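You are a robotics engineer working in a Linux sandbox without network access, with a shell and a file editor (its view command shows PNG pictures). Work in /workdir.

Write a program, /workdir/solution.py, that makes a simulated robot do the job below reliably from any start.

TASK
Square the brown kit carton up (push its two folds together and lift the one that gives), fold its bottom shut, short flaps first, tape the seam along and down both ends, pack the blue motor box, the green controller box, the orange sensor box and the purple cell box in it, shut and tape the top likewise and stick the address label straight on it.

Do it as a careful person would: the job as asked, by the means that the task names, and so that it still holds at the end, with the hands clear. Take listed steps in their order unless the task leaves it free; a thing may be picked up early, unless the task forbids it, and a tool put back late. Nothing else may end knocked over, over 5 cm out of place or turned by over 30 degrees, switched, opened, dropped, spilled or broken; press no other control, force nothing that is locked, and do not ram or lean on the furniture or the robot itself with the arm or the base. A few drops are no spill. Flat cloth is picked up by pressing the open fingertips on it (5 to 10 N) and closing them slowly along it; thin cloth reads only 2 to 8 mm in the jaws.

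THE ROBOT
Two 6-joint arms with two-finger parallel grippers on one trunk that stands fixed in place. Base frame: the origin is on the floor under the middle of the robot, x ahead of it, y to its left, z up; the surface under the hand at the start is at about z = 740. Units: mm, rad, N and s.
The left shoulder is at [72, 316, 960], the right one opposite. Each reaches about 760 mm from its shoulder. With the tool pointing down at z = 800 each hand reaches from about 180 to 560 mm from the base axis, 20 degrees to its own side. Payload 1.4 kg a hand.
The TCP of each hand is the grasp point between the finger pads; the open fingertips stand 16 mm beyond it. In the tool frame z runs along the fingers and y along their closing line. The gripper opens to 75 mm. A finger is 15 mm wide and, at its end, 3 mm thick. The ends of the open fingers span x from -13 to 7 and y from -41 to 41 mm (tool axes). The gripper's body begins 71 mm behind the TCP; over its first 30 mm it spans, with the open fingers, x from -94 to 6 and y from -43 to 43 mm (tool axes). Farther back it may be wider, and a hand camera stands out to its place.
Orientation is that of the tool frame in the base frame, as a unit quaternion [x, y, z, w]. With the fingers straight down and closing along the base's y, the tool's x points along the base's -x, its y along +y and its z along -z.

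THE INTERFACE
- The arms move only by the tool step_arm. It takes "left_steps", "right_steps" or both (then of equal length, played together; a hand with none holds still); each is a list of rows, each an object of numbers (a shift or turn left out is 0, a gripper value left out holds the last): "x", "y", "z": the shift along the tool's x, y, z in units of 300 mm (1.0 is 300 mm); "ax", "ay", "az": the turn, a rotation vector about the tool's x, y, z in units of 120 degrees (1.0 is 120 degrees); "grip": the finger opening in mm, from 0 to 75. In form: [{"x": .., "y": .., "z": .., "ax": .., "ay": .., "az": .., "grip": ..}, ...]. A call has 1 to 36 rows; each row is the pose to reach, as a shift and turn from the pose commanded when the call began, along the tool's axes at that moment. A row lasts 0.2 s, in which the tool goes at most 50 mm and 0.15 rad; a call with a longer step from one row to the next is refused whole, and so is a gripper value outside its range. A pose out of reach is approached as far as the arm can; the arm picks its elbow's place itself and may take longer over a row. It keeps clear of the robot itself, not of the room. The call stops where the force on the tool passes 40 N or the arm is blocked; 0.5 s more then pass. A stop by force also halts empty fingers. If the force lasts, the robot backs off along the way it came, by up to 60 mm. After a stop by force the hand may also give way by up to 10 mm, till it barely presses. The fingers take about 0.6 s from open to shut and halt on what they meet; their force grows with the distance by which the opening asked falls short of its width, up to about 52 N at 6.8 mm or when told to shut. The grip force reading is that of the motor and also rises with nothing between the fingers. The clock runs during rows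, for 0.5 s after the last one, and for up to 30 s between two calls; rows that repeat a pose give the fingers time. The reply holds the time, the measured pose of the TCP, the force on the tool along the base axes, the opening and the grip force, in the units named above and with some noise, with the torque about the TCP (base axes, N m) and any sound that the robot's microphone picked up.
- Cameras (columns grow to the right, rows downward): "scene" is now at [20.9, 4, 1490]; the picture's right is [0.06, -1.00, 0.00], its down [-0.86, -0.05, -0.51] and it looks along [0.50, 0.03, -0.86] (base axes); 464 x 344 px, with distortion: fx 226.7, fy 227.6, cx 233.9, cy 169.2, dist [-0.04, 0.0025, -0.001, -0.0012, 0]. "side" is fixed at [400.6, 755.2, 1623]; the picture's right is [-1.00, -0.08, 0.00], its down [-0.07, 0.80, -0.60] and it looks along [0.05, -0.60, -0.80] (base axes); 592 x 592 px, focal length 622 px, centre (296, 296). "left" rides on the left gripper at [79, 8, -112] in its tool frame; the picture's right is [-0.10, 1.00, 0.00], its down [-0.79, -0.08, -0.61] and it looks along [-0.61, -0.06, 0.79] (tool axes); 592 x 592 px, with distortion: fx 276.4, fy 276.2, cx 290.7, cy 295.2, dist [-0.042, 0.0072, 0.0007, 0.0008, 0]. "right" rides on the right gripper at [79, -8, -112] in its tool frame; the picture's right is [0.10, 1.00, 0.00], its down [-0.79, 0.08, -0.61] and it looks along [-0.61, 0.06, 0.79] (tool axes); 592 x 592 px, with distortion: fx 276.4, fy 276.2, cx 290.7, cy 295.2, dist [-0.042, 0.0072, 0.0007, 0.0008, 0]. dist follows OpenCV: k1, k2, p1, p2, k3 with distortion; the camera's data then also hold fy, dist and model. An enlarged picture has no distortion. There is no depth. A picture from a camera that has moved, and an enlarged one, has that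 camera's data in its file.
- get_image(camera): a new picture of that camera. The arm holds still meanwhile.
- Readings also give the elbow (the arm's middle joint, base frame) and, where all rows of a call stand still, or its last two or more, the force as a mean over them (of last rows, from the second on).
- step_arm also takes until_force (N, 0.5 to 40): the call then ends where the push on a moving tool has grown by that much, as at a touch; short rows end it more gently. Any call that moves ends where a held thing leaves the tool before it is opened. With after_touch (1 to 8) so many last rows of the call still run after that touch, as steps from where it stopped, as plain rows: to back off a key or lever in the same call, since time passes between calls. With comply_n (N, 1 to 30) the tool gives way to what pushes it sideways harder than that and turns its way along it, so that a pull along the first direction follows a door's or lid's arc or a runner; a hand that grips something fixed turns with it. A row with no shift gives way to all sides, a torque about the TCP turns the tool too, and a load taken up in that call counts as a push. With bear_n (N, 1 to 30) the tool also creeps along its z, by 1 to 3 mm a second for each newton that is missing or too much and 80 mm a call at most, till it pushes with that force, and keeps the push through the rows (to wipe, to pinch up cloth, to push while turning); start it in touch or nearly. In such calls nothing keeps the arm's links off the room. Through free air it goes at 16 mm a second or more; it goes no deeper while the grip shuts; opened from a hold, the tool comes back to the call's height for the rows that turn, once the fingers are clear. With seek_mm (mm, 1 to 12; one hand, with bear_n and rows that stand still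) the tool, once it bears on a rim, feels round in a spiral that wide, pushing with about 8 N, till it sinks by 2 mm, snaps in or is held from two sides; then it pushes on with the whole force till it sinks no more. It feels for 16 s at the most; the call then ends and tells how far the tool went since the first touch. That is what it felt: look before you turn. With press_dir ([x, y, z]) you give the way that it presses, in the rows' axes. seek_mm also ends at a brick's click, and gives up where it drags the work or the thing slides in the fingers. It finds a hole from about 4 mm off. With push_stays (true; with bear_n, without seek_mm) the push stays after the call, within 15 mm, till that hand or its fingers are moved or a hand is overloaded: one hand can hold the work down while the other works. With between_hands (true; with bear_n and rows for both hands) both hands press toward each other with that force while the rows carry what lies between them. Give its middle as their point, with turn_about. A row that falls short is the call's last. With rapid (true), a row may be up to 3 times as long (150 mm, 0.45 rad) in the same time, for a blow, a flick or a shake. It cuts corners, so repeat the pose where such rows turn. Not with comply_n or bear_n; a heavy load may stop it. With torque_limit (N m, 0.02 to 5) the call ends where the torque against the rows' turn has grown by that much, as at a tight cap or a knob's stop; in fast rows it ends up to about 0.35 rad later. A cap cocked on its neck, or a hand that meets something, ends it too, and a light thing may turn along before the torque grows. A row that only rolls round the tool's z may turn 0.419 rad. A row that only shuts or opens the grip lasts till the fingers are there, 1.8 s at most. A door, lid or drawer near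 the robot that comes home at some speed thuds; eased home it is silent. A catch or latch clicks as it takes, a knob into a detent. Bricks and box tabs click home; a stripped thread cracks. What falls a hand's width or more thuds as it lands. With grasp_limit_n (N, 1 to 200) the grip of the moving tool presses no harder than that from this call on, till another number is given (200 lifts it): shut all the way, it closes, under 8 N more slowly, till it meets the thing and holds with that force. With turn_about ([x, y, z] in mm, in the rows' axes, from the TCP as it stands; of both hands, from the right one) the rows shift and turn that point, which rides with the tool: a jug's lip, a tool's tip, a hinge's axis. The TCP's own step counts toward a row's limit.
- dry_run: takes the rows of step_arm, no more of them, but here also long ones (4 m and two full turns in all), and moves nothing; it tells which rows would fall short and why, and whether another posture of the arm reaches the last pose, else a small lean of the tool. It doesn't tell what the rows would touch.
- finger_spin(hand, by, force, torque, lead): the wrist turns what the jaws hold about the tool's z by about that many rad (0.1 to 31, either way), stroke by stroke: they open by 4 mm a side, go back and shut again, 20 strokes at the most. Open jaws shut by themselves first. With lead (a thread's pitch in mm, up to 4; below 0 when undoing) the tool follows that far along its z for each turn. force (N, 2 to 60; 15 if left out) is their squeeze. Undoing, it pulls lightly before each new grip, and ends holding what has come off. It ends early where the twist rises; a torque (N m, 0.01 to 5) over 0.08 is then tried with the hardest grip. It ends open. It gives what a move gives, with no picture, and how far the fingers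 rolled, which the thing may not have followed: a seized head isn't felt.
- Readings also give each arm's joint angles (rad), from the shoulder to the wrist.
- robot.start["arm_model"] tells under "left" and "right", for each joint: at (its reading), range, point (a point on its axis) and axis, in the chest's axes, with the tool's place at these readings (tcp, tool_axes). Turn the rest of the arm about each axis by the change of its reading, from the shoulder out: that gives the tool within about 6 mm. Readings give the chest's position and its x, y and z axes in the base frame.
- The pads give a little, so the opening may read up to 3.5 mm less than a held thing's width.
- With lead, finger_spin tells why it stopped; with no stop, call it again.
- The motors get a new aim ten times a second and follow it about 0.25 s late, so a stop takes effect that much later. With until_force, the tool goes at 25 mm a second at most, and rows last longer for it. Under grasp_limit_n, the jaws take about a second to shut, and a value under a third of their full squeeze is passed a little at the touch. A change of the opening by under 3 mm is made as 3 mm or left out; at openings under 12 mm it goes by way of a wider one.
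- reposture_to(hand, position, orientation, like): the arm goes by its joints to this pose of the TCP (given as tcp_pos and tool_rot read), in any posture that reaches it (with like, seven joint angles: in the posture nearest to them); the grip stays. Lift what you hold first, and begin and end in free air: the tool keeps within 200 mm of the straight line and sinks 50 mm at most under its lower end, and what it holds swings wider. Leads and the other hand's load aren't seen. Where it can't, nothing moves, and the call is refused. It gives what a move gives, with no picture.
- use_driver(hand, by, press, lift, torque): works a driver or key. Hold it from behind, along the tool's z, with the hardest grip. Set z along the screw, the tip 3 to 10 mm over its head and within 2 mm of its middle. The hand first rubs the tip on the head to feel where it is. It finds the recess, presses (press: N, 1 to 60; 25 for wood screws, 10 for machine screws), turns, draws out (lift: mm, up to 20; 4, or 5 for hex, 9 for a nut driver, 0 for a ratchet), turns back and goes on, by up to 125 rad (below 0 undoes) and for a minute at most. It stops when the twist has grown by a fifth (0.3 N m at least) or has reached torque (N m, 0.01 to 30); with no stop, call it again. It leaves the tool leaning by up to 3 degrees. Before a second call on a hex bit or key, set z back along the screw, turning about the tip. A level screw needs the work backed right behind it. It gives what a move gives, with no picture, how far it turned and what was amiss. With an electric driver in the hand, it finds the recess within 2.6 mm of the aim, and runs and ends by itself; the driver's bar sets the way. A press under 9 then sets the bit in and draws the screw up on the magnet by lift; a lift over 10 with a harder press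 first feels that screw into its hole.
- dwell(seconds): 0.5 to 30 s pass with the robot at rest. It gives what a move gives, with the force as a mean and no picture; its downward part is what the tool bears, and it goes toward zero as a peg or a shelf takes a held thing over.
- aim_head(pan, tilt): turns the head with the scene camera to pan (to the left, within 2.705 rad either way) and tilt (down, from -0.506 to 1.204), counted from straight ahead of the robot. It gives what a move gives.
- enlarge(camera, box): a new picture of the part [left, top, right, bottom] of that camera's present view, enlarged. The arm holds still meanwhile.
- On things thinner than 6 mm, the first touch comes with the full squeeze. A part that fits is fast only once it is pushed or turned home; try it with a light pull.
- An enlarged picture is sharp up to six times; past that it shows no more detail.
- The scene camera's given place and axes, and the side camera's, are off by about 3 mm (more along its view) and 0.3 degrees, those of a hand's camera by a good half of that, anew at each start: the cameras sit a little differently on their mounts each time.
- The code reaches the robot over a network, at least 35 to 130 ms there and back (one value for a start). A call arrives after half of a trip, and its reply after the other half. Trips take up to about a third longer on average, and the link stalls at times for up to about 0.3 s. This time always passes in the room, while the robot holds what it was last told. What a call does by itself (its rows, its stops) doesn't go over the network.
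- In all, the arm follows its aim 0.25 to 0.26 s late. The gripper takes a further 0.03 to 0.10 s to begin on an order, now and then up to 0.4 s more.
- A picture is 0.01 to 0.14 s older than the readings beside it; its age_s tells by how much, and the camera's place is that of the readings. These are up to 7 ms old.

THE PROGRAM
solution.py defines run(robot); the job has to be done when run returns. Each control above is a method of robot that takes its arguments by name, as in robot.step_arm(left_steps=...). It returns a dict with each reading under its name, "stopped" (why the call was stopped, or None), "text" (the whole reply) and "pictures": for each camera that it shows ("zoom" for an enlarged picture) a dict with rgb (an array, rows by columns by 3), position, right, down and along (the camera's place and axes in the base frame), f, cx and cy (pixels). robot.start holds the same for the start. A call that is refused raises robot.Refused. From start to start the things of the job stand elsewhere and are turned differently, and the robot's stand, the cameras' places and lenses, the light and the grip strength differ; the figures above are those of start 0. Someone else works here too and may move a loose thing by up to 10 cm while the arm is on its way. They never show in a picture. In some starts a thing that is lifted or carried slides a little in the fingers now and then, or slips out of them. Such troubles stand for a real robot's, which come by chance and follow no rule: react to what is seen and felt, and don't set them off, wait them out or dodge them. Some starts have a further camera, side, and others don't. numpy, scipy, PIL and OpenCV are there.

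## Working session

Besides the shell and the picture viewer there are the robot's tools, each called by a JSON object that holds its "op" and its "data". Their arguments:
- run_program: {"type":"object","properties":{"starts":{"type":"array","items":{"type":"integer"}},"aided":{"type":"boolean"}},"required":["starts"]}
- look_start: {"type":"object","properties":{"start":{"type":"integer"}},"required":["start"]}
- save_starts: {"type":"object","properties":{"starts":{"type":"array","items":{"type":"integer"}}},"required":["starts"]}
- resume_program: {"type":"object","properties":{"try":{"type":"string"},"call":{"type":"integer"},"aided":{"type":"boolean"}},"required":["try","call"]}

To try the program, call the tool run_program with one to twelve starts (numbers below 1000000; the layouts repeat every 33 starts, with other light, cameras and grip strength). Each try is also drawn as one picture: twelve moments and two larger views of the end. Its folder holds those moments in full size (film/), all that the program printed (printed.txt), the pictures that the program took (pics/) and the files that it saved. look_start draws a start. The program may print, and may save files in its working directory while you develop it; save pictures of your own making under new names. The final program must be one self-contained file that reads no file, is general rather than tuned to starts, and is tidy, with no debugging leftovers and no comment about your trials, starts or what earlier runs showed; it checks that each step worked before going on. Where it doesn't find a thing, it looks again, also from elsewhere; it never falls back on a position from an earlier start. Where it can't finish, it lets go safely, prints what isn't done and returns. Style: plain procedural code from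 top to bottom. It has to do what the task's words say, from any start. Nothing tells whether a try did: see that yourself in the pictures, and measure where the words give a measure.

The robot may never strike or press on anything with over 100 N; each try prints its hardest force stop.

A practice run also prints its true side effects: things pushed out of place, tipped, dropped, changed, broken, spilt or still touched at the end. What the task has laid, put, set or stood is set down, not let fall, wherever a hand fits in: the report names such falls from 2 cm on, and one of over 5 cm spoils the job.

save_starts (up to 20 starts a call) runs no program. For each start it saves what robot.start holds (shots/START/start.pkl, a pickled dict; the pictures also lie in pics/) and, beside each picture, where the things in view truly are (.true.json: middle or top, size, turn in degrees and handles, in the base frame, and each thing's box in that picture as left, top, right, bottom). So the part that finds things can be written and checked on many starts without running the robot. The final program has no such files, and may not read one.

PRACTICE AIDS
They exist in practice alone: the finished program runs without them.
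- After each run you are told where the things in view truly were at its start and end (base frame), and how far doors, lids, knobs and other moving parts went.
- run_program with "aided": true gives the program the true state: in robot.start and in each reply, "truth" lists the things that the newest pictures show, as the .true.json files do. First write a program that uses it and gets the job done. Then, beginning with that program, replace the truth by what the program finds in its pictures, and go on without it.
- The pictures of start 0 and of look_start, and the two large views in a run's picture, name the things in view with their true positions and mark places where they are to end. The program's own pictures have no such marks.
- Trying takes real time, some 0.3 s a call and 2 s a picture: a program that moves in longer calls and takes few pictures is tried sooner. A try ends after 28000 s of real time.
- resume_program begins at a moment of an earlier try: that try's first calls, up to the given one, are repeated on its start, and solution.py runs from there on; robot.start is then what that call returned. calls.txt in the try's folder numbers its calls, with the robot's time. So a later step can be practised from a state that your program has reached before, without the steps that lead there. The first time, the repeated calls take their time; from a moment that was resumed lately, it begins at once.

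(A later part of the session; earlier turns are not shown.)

```bash
cd /workdir && ls && wc -l src/*.py exp/common.py && cat src/base.py
```

```text
a1.py
a10.py
a11.py
a12.py
a13.py
a14.py
a15.py
a16.py
a17.py
a18.py
a19.py
a2.py
a20.py
a21.py
a22.py
a23.py
a24.py
a25.py
a3.py
a4.py
a5.py
a6.py
a7.py
a8.py
a9.py
b1.py
b2.py
b3.py
b4.py
b5.py
b6.py
b7.py
b8.py
dry.py
exp
lib.py
mk.py
pics
runs
sheet.py
shots
solution.py
src
start0
tab.py
tm.py
v
  291 src/base.py
  122 src/cal.py
   85 src/carton.py
   82 src/clear.py
  144 src/dev.py
   93 src/flaps.py
  206 src/see.py
   96 src/square.py
   72 src/tape.py
  160 src/things.py
   81 src/turn.py
   44 exp/common.py
 1476 total
import itertools
import math
import numpy as np
import cv2
from scipy.spatial.transform import Rotation

HANDS = ("left", "right")
SIDE = {"left": 1.0, "right": -1.0}
TABLE = 740.0
X, Y, Z = np.eye(3)
S = {}


class Trouble(Exception):
    """A step that cannot be finished."""


# ---------------------------------------------------------------- geometry

def vec(*a):
    return np.array(a, float)


def unit(v):
    v = np.asarray(v, float)
    return v / np.linalg.norm(v)


def spin(w):
    """The rotation by a rotation vector in rad."""
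    return cv2.Rodrigues(np.asarray(w, float))[0]


def rot(axis, deg):
    return spin(unit(axis) * math.radians(deg))


def rotvec(R):
    return Rotation.from_matrix(R).as_rotvec()


def pose(p, R=np.eye(3)):
    T = np.eye(4)
    T[:3, :3] = R
    T[:3, 3] = p
    return T


def inv(T):
    return pose(-T[:3, :3].T @ T[:3, 3], T[:3, :3].T)


def at(T, p):
    return np.asarray(p, float) @ T[:3, :3].T + T[:3, 3]


def nudge(x):
    """A small change of pose from three shifts in mm and three turns in degrees."""
    return pose(x[:3], spin(np.radians(x[3:6])))


def shifted(T, d):
    return pose(T[:3, 3] + np.asarray(d, float), T[:3, :3])


def turned(T, point, axis, deg):
    R = rot(axis, deg)
    return pose(point + R @ (T[:3, 3] - point), R @ T[:3, :3])


def tool_axes(z, x):
    """Tool orientation with the fingers along z and the hand camera toward x."""
    z = unit(z)
    y = unit(np.cross(z, x))
    return np.column_stack([np.cross(y, z), y, z])


def blend(A, B, t):
    w = rotvec(A[:3, :3].T @ B[:3, :3])
    return pose(A[:3, 3] + t * (B[:3, 3] - A[:3, 3]), A[:3, :3] @ spin(w * t))


def gap(A, B):
    return np.linalg.norm(A[:3, 3] - B[:3, 3]), np.linalg.norm(rotvec(A[:3, :3].T @ B[:3, :3]))


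# ---------------------------------------------------------------- kinematics

LOW = vec(-2.583, -1.536, 0.035, -1.536, 0.035, -2.059)
HIGH = vec(3.019, 2.059, 3.054, 1.536, 3.107, 2.059)
WRIST = vec(-44.0, 0.0, -166.3)
UPPER, FORE, FORE_BEND, NECK = 264.0, math.hypot(60, 245), math.atan2(60, 245), 74.0
TIP = vec(-3.0, 0.0, 16.0)
STIFF = vec(80, 80, 80, 10, 11, 10)
FLEX = np.radians([0.06, 0.06, 0.06, 0.5, 0.5, 0.5])


def chain(hand, q):
    """Points and axes of the six joints, and the tool pose, for joint angles q."""
    s = SIDE[hand]
    points = np.array([[60, 0, 919], [80, 0, 960], [80, 0, 1224], [20, 0, 1469], [20, 0, 1543], [20, 0, 1543.0]])
    points[:, 1] = 300 * s
    axes = np.array([-s * Z, Y, Y, Y, -s * X, Y])
    T = pose([64, 133.7 * s, 1543], np.column_stack([X, s * Z, -s * Y]))
    for i in range(5, -1, -1):
        R = spin(axes[i] * q[i])
        points[i + 1:] = (points[i + 1:] - points[i]) @ R.T + points[i]
        axes[i + 1:] = axes[i + 1:] @ R.T
        T = pose(R @ (T[:3, 3] - points[i]) + points[i], R @ T[:3, :3])
    return points, axes, T


def joints_for(hand, T):
    """Joint angles for a tool pose and their least distance from a limit in rad (below 0: out of reach)."""
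    s = SIDE[hand]
    w = at(T, WRIST) - vec(60, 300 * s, 960)
    swing = math.atan2(w[1], w[0])
    c, n = math.cos(swing), math.sin(swing)
    R = np.array([[c, n, 0], [-n, c, 0], [0, 0, 1]]) @ T[:3, :3]
    z = R[:, 2]
    q5 = math.acos(max(-1, min(1, -s * z[1])))
    pitch = math.atan2(z[0], z[2])
    if pitch < -1.0:
        pitch += 2 * math.pi
    out = math.hypot(w[0], w[1]) - 20 - NECK * math.sin(pitch)
    up = w[2] - NECK * math.cos(pitch)
    d = math.hypot(out, up)
    bend = math.acos(max(-1, min(1, (d * d - UPPER ** 2 - FORE ** 2) / (2 * UPPER * FORE))))
    q2 = math.atan2(out, up) - math.atan2(FORE * math.sin(bend), UPPER + FORE * math.cos(bend))
    q3 = bend + FORE_BEND
    ref = vec(math.cos(pitch), 0, -math.sin(pitch))
    q6 = math.atan2(-s * np.cross(ref, R[:, 0]) @ z, ref @ R[:, 0])
    q = vec(-s * swing, q2, q3, pitch - q2 - q3, q5, q6)
    margin = min((q - LOW).min(), (HIGH - q).min(), (UPPER + FORE - d) / 150)
    return q, margin


def weight_torque(hand, q):
    """What the arm's own weight does to each joint, in N m."""
    points, axes, T = chain(hand, q)
    centres = np.vstack([points[1], (points[1:4] + points[2:5]) / 2, points[4], at(T, [-27, 0, -101])])
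    weights = vec(0, 13.7, 9.8, 4.4, 3.9, 7.2)
    total = np.cumsum(weights[::-1])[::-1]
    levers = np.cumsum((centres * weights[:, None])[::-1], 0)[::-1] - total[:, None] * points
    return (axes[:, 1] * levers[:, 0] - axes[:, 0] * levers[:, 1]) / 1000


def true_pose(hand, q, error=None):
    """Where the tool truly is at motor angles q; error holds the joints' zero errors and the arm's base error."""
    error = S["error"][hand] if error is None else error
    base = pose([60, 300 * SIDE[hand], 920])
    T = chain(hand, q + np.radians(error[:6]) + FLEX * weight_torque(hand, q))[2]
    return base @ nudge(error[6:12]) @ inv(base) @ T


def motor_joints(hand, T):
    """Motor angles that put the tool truly at T, and their least distance from a limit."""
    error = S["error"][hand]
    base = pose([60, 300 * SIDE[hand], 920])
    q, margin = joints_for(hand, base @ inv(nudge(error[6:12])) @ inv(base) @ T)
    q = q - np.radians(error[:6]) - FLEX * weight_torque(hand, q)
    straight = 1 - math.cos(max(0.0, q[2] - FORE_BEND) / 2)
    return q, min(margin, (q - LOW).min(), (HIGH - q).min(), straight * 3.4)


def reach_margin(hand, poses):
    return min(motor_joints(hand, T)[1] for T in poses)


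def tip_pose(point, R, tip=TIP):
    return pose(np.asarray(point, float) - R @ tip, R)


def give(hand, q, push, point):
    """How far each joint has to be wound up for the tool to exert push (N) at one of its points."""
    points, axes, T = chain(hand, q)
    return (axes * np.cross(at(T, point) - points, np.asarray(push, float))).sum(1) / 1000 * (1 / STIFF + FLEX)


def pressing(hand, T, push, point=TIP):
    """The pose to command so that the soft arm rests at T while it exerts push (N) at a point of the tool."""
    q = motor_joints(hand, T)[0]
    return true_pose(hand, q + give(hand, q, push, point))


def carrying(hand, q):
    """Motor angles that make up for the weight of what the hand holds."""
    weight, point = S["load"].get(hand, (0.0, TIP))
    return q + give(hand, q, weight * Z, point) if weight else q


# ---------------------------------------------------------------- moving

def begin(robot):
    S["robot"] = robot
    S["reply"] = robot.start
    S["error"] = {h: np.zeros(12) for h in HANDS}
    S["load"], S["held"], S["places"], S["flaps"] = {}, {}, {}, {}
    S["things"] = {"table": [(pose([600, 0, TABLE - 50]), vec(450, 900, 50))]}
    S["sent"] = {h: read_pose(h) for h in HANDS}
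    S["aim"] = {h: where(h) for h in HANDS}


def read_pose(hand):
    r = S["reply"]
    return pose(r[hand + "_tcp_pos"], Rotation.from_quat(r[hand + "_tool_rot"]).as_matrix())


def under_load(hand, q):
    """Motor angles q with the give of the links under what the hand is pressing on."""
    return q - FLEX * STIFF * (joints_for(hand, S["sent"][hand])[0] - q)


def where(hand):
    return true_pose(hand, under_load(hand, joints_for(hand, read_pose(hand))[0]))


def force(hand):
    return np.array(S["reply"][hand + "_wrist_force"], float)


def width(hand):
    return S["reply"][hand + "_width"]


def call(name, **args):
    r = getattr(S["robot"], name)(**args)
    if "left_tcp_pos" in r:
        S["reply"] = r
    return r


def row_for(start, T, grip):
    D = inv(start) @ T
    row = dict(zip(("x", "y", "z"), map(float, D[:3, 3] / 300)))
    row.update(zip(("ax", "ay", "az"), map(float, rotvec(D[:3, :3]) / math.radians(120))))
    if grip is not None:
        row["grip"] = float(grip)
    return row


def move(paths, speed=200.0, turn=0.68, grips=None, hold=0, **options):
    """Takes the hands through their lists of poses together; tells why it stopped early, or None."""
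    paths = {h: ([p] if isinstance(p, np.ndarray) and p.ndim == 2 else list(p)) for h, p in paths.items()}
    grips = grips or {}
    for h in grips:
        paths.setdefault(h, [S["aim"][h]])
    last = {h: S["aim"][h] for h in paths}
    aims = []
    for k in range(max(len(p) for p in paths.values())):
        goal = {h: p[min(k, len(p) - 1)] for h, p in paths.items()}
        gaps = [gap(last[h], goal[h]) for h in paths]
        n = max(1, math.ceil(max(max(d / speed, a / turn) for d, a in gaps) / 0.2 - 1e-6))
        aims += [{h: blend(last[h], goal[h], (i + 1) / n) for h in paths} for i in range(n)]
        last = goal
    aims += [last] * hold
    if speed > 225 or turn > 0.7:
        options["rapid"] = True
    rows = []
    for aim in aims:
        solved = {h: motor_joints(h, T) for h, T in aim.items()}
        for h, (q, margin) in solved.items():
            if margin < 0:
                raise Trouble(f"the {h} hand can't reach {aim[h][:3, 3].round()} with joints {np.degrees(q).round()}")
        rows.append({h: chain(h, carrying(h, q))[2] for h, (q, margin) in solved.items()})
    first = 0
    while first < len(rows):
        end = first + 1
        while end < min(len(rows), first + 36) and all(gap(S["sent"][h], T)[1] < 2.0 for h, T in rows[end].items()):
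            end += 1
        steps = {h + "_steps": [row_for(S["sent"][h], row[h], grips.get(h)) for row in rows[first:end]] for h in paths}
        reply = call("step_arm", **steps, **options)
        if reply["stopped"] or "as far as the arm can" in reply["text"]:
            for h in paths:
                S["sent"][h] = read_pose(h)
                S["aim"][h] = where(h)
            return reply["stopped"] or "out of reach"
        S["sent"].update(rows[end - 1])
        S["aim"].update(aims[end - 1])
        first = end
    return None


def settle(goals, within=1.5, tries=2):
    """Makes up for the joints' friction till the fingertips are at their goals."""
    for _ in range(tries):
        off = {h: at(T, TIP) - at(where(h), TIP) for h, T in goals.items()}
        paths = {h: shifted(S["aim"][h], d * min(1.0, 8 / np.linalg.norm(d))) for h, d in off.items() if np.linalg.norm(d) > within}
        if not paths:
            return
        move(paths)
```

```bash
cd /workdir && cat src/clear.py src/turn.py exp/w1.py
```

```text
# ---------------------------------------------------------------- keeping clear

def hand_balls(opening):
    """Balls (x, y, z, radius in the tool frame) that mark out a hand."""
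    balls = []
    for z, back, thick in ((16, -10, 3), (0, -22, 6), (-17, -40, 12), (-32, -60, 20), (-43, -96, 27), (-66, -96, 27)):
        balls += [(x, s * (opening / 2 + thick), z, 0) for s in (-1, 1) for x in np.linspace(back, 6, 1 + math.ceil((6 - back) / 26))]
    balls += [(x, y, -74, 10) for x in (-85, -57, -30, -3) for y in (-34, 0, 34)]
    balls += [(-44, 0, z, 31) for z in (-105, -135, -165, -185)]
    return np.array(balls + [(10, 0, -118, 8), (40, 0, -118, 8), (79, 0, -117, 23)], float)


def arm_balls(hand, T, opening):
    """Balls in the base frame that mark out an arm with its tool at T."""
    points, own = chain(hand, joints_for(hand, T)[0])[0], hand_balls(opening)
    links = [np.column_stack([np.linspace(points[i], points[i + 1], n), np.full(n, r)]) for i, n, r in ((1, 7, 45), (2, 7, 42), (3, 3, 36))]
    own = np.vstack([own, S["held"].get(hand, np.zeros((0, 4)))])
    return np.vstack([np.column_stack([at(T, own[:, :3]), own[:, 3]]), *links])


def distance(balls, blocks):
    """The least distance from balls to blocks (pose, half size, and the radius of their upright edges)."""
    least = 1000.0
    for T, half, *radius in blocks:
        r = radius[0] if radius else 0.0
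        d = np.abs((balls[:, :3] - T[:3, 3]) @ T[:3, :3]) - half + (r, r, 0)
        d = np.column_stack([np.linalg.norm(np.maximum(d[:, :2], 0), axis=1) + np.minimum(d[:, :2].max(1), 0) - r, d[:, 2]])
        least = min(least, (np.linalg.norm(np.maximum(d, 0), axis=1) + np.minimum(d.max(1), 0) - balls[:, 3]).min())
    return least


def between(a, b):
    return (np.linalg.norm(a[:, None, :3] - b[None, :, :3], axis=2) - a[:, 3:] - b[:, 3]).min()


def room(hand, poses, opening=None, but=()):
    """How near an arm comes to the things on the table, but for some, at these poses."""
    opening = width(hand) if opening is None else opening
    return distance(np.vstack([arm_balls(hand, T, opening) for T in poses]), [b for name, t in S["things"].items() if name not in but for b in t])


def route(hand, B, opening):
    """Poses on a way by the joints to B, with the arm raised as far as the things in between need."""
    a, b = motor_joints(hand, S["aim"][hand])[0], motor_joints(hand, B)[0]
    enough = min(25, room(hand, [S["aim"][hand]], opening), room(hand, [B], opening)) - 3
    best = -1000, [B]
    for lifts in sorted(itertools.product((0, 0.15, 0.3, 0.5), repeat=2), key=sum):
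        raised = [np.clip(q + lift * vec(0, -0.7, -0.6, 0.5, 0, 0), np.minimum(q, LOW + 0.15), np.maximum(q, HIGH - 0.15))
                  for q, lift in zip((a, b), lifts)]
        stops = [a, *raised, b]
        path = [true_pose(hand, p + (q - p) * t) for p, q in zip(stops, stops[1:])
                for t in np.linspace(0, 1, 1 + math.ceil(np.abs(q - p).max() / 0.11))[1:]][:-1] + [B]
        if reach_margin(hand, path) >= 0:
            best = max(best, (room(hand, path, opening), path), key=lambda c: c[0])
            if best[0] >= enough:
                break
    if best[0] < enough: print('tight route',hand,best[0],enough)
    return best[1]


def travel(goals, grips=None, **options):
    """A quick move through free air; where the arms would meet on the way, one goes after the other."""
    opening = {h: max(width(h), (grips or {}).get(h, 0)) for h in HANDS}
    paths = {h: route(h, T, opening[h]) for h, T in goals.items()}
    plans = [[paths]]
    if len(paths) == 2:
        plans += [[{h: paths[h]} for h in order] for order in (HANDS, HANDS[::-1])]

    def apart(plan):
        now, least = dict(S["aim"]), 30.0
        for part in plan:
            for k in range(max(map(len, part.values()))):
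                now.update({h: p[min(k, len(p) - 1)] for h, p in part.items()})
                least = min(least, between(*(arm_balls(h, now[h], opening[h]) for h in HANDS)))
        return least

    for part in max(plans, key=apart):
        stop = move(part, speed=380, turn=1.2, grips=grips, **options)
        if stop:
            return stop


# ---------------------------------------------------------------- turning the carton over

HEEL = vec(-10, 0, 16)


def squeeze_pose(point, inward, dip):
    """Both fingertips on an end wall, their line dip off the upright; the fingers stay nearly level, as they slide otherwise."""
    slant = max(math.radians(64), math.acos(min(1.0, 0.22 / math.sin(math.radians(np.clip(dip, 5, 90))))))
    ahead = np.cross(Z, inward) * -np.sign(inward[1])
    d = math.cos(math.radians(dip)) * ahead - math.sin(math.radians(dip)) * Z
    return tip_pose(point, tool_axes(math.cos(slant) * d + math.sin(slant) * inward, -inward), HEEL)


def quarter_turn(stance, x, yaw, angle, spot, goal, squeeze=14.0):
    """Takes the carton between the hands, turns it to a yaw that has two walls facing them, tips it over ahead (angle 90)
    or back (-90) and sets it down at goal. They take it at a spot so far ahead of and above its middle."""
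    first, skew = carton_pose(stance, x), (x[2] - yaw + 90) % 180 - 90
    level = pose(first[:3, 3], rot(Z, skew))
    corners = np.vstack([at(inv(level) @ T, CORNERS * half) for T, half in tube(stance, x).values()])
    half = HALF[int(yaw == 0)]

    def hold(hand, dip, t, straight=1.0, gap=0.0, push=0.0, up=0.0):
        R = rot(Z, skew * (1 - straight)) @ rot(Y, angle * t)
        middle = vec(x[0] + t * (goal[0] - x[0]), x[1] + straight * (goal[1] - x[1]), TABLE + up - (corners @ R[2]).min())
        inward, facing = -SIDE[hand] * R[:, 1], -SIDE[hand] * rot(Z, np.clip(skew, -6, 6) * (1 - straight)) @ Y
        shear = -spot[1] / math.tan(math.radians(x[3])) if push == 0 and t == 0 and stance == "lying" else 0
        point = middle + R @ vec(spot[0], shear, spot[1]) - (half + gap + 20 * np.linalg.norm(inward - facing)) * inward
        return pressing(hand, squeeze_pose(point, facing, dip), push * inward + 0.03 * up * Z, HEEL)

    def dip_at(hand, t):
        steep = (angle < 0) == (t == 0)
        good = [d for d in (range(114, 89, -3) if steep else range(12, 49, 3))
                if reach_margin(hand, [hold(hand, d, t, t, 25, 0, 30), hold(hand, d, t, t, 18), hold(hand, d, t, 1, 0, squeeze, 25)]) > 0.05]
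        if not good:
            raise Trouble("the carton is out of the hands' reach")
        return good[0]

    ends = {h: (dip_at(h, 0), dip_at(h, 1)) for h in HANDS}
    sweep = np.sign(angle) * min(abs(angle), *(abs(b - a) for a, b in ends.values()))
    start = {h: (a + b - sweep) / 2 for h, (a, b) in ends.items()}

    def both(t, straight=1.0, **how):
        return {h: hold(h, start[h] + sweep * t, t, straight, **how) for h in HANDS}

    print('dips',ends,sweep,start,'room',[[round(room(h,[both(t,t,gap=g)[h] for g in (0,25)],40,['carton'])) for t in (0,1)] for h in HANDS])
    travel(both(0, 0, gap=28, up=70), grips={h: 40 for h in HANDS})
    together([both(0, 0, gap=25, up=4), both(0, 0, gap=18)], speed=120)
    settle(both(0, 0, gap=18), 2.5)
    together([both(0, 0), both(0, 0, push=0.6 * squeeze), both(0, 0.5, push=0.6 * squeeze), both(0, push=squeeze), both(0, push=squeeze, up=25)], speed=80); show('lifted'); film('li')
    together([both(t, push=squeeze, up=25) for t in np.linspace(0, 1, 7)[1:]], speed=120); show('turned'); film('tu')
    together([both(1, push=squeeze * 0.7, up=-6)], speed=60); show('down'); film('do')
    together([both(1), both(1, gap=25, up=30)], speed=100)
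    ahead = corners @ rot(Y, angle).T
    S["things"]["carton"] = [(pose(vec(*goal, TABLE - ahead[:, 2].min()) + (ahead.max(0) + ahead.min(0)) / 2), np.ptp(ahead, axis=0) / 2)]


def slide(stance, x, goal):
    """Pinches a standing long flap near one end and slides the carton over the table with it."""
    def hold(side, end, lean, t):
        o, u, w = mouth(stance, x + t * (goal - x))
        return pose(o + side * (SHORT + CARD) / 2 * w + end * 60 * u + 54 * Z, rot(w, end * lean) @ tool_axes(-Z, end * u))

    def ease(hand, *how):
        ways = [hold(*how, t) for t in np.linspace(0, 1, 5)]
        return min(0.4, reach_margin(hand, ways + [shifted(T, 55 * Z) for T in ways[::4]])) + 0.01 * (hand == "left") - abs(how[2] - 40) / 500

    hand, *how = max(itertools.product(HANDS, (-1, 1), (-1, 1), (20, 40, 48)), key=lambda c: ease(*c))
    print('slide',hand,how,ease(hand,*how))
    first, last = hold(*how, 0), hold(*how, 1)
    travel({hand: shifted(first, 55 * Z)}, grips={hand: 50})
    move({hand: first}, speed=120)
    settle({hand: first}, 3)
    move({}, grips={hand: 0}, grasp_limit_n=25); show('pinched',[hand])
    if width(hand) > 1:
        move({hand: [hold(*how, t) for t in np.linspace(0, 1, 7)[1:]]}, speed=110, turn=0.6)
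        settle({hand: last}, 3); show('slid',[hand])
    move({}, grips={hand: 40})
    move({hand: shifted(S["aim"][hand], 55 * Z)})
    carton_is(stance, goal)
def run(robot):
    restore(robot,BLOB); st,x='bottom up',S['x']; hold=S['hold']; DEV['film']=True
    tipsnap('held','right',290,290)
    L=where('left'); move({'left':[L,shifted(L,50*Z+40*Y)]}); 
    G2=pose(vec(423,-271,769)+OFF,rot(Z,60))@pose([141.5,-50.5,0])
    travel({'left':PARK['left'],'right':shifted(G2@hold,70*Z)})
    move({'right':shifted(G2@hold,1*Z)},speed=80); show('down',['right'])
    S['load'],S['held']={},{}
    grip('right',50); move({'right':shifted(G2@hold,70*Z)}); it_is('gun',G2)
    S['flaps']={(w,-1):90 for w in WALLS}
    st,x=find_carton(st,x,rigid=True)
    if S['reply']['text']:
        keep=S['things']['carton']; survey(pose([0,0,0])); S['things']['carton']=keep; print(S['things']['easel'][0][0][:3,3])
        e=S['things']['easel'][0][0]; snap('sheet','scene',at(e,[0,0,-50]),560)
    S['x']=x; mark('rest')
    quarter_turn(st,x,0,-90,(30,33),vec(430,45))
    st,x=find_carton('on end',vec(430,45,0,90),rigid=True); S['x']=x; mark('onend')
    quarter_turn(st,x,0,-90,(26,30),vec(430,45))
    st,x=find_carton('upright',vec(430,45,0,90),rigid=True); S['x']=x; mark('upright'); film('end')
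```

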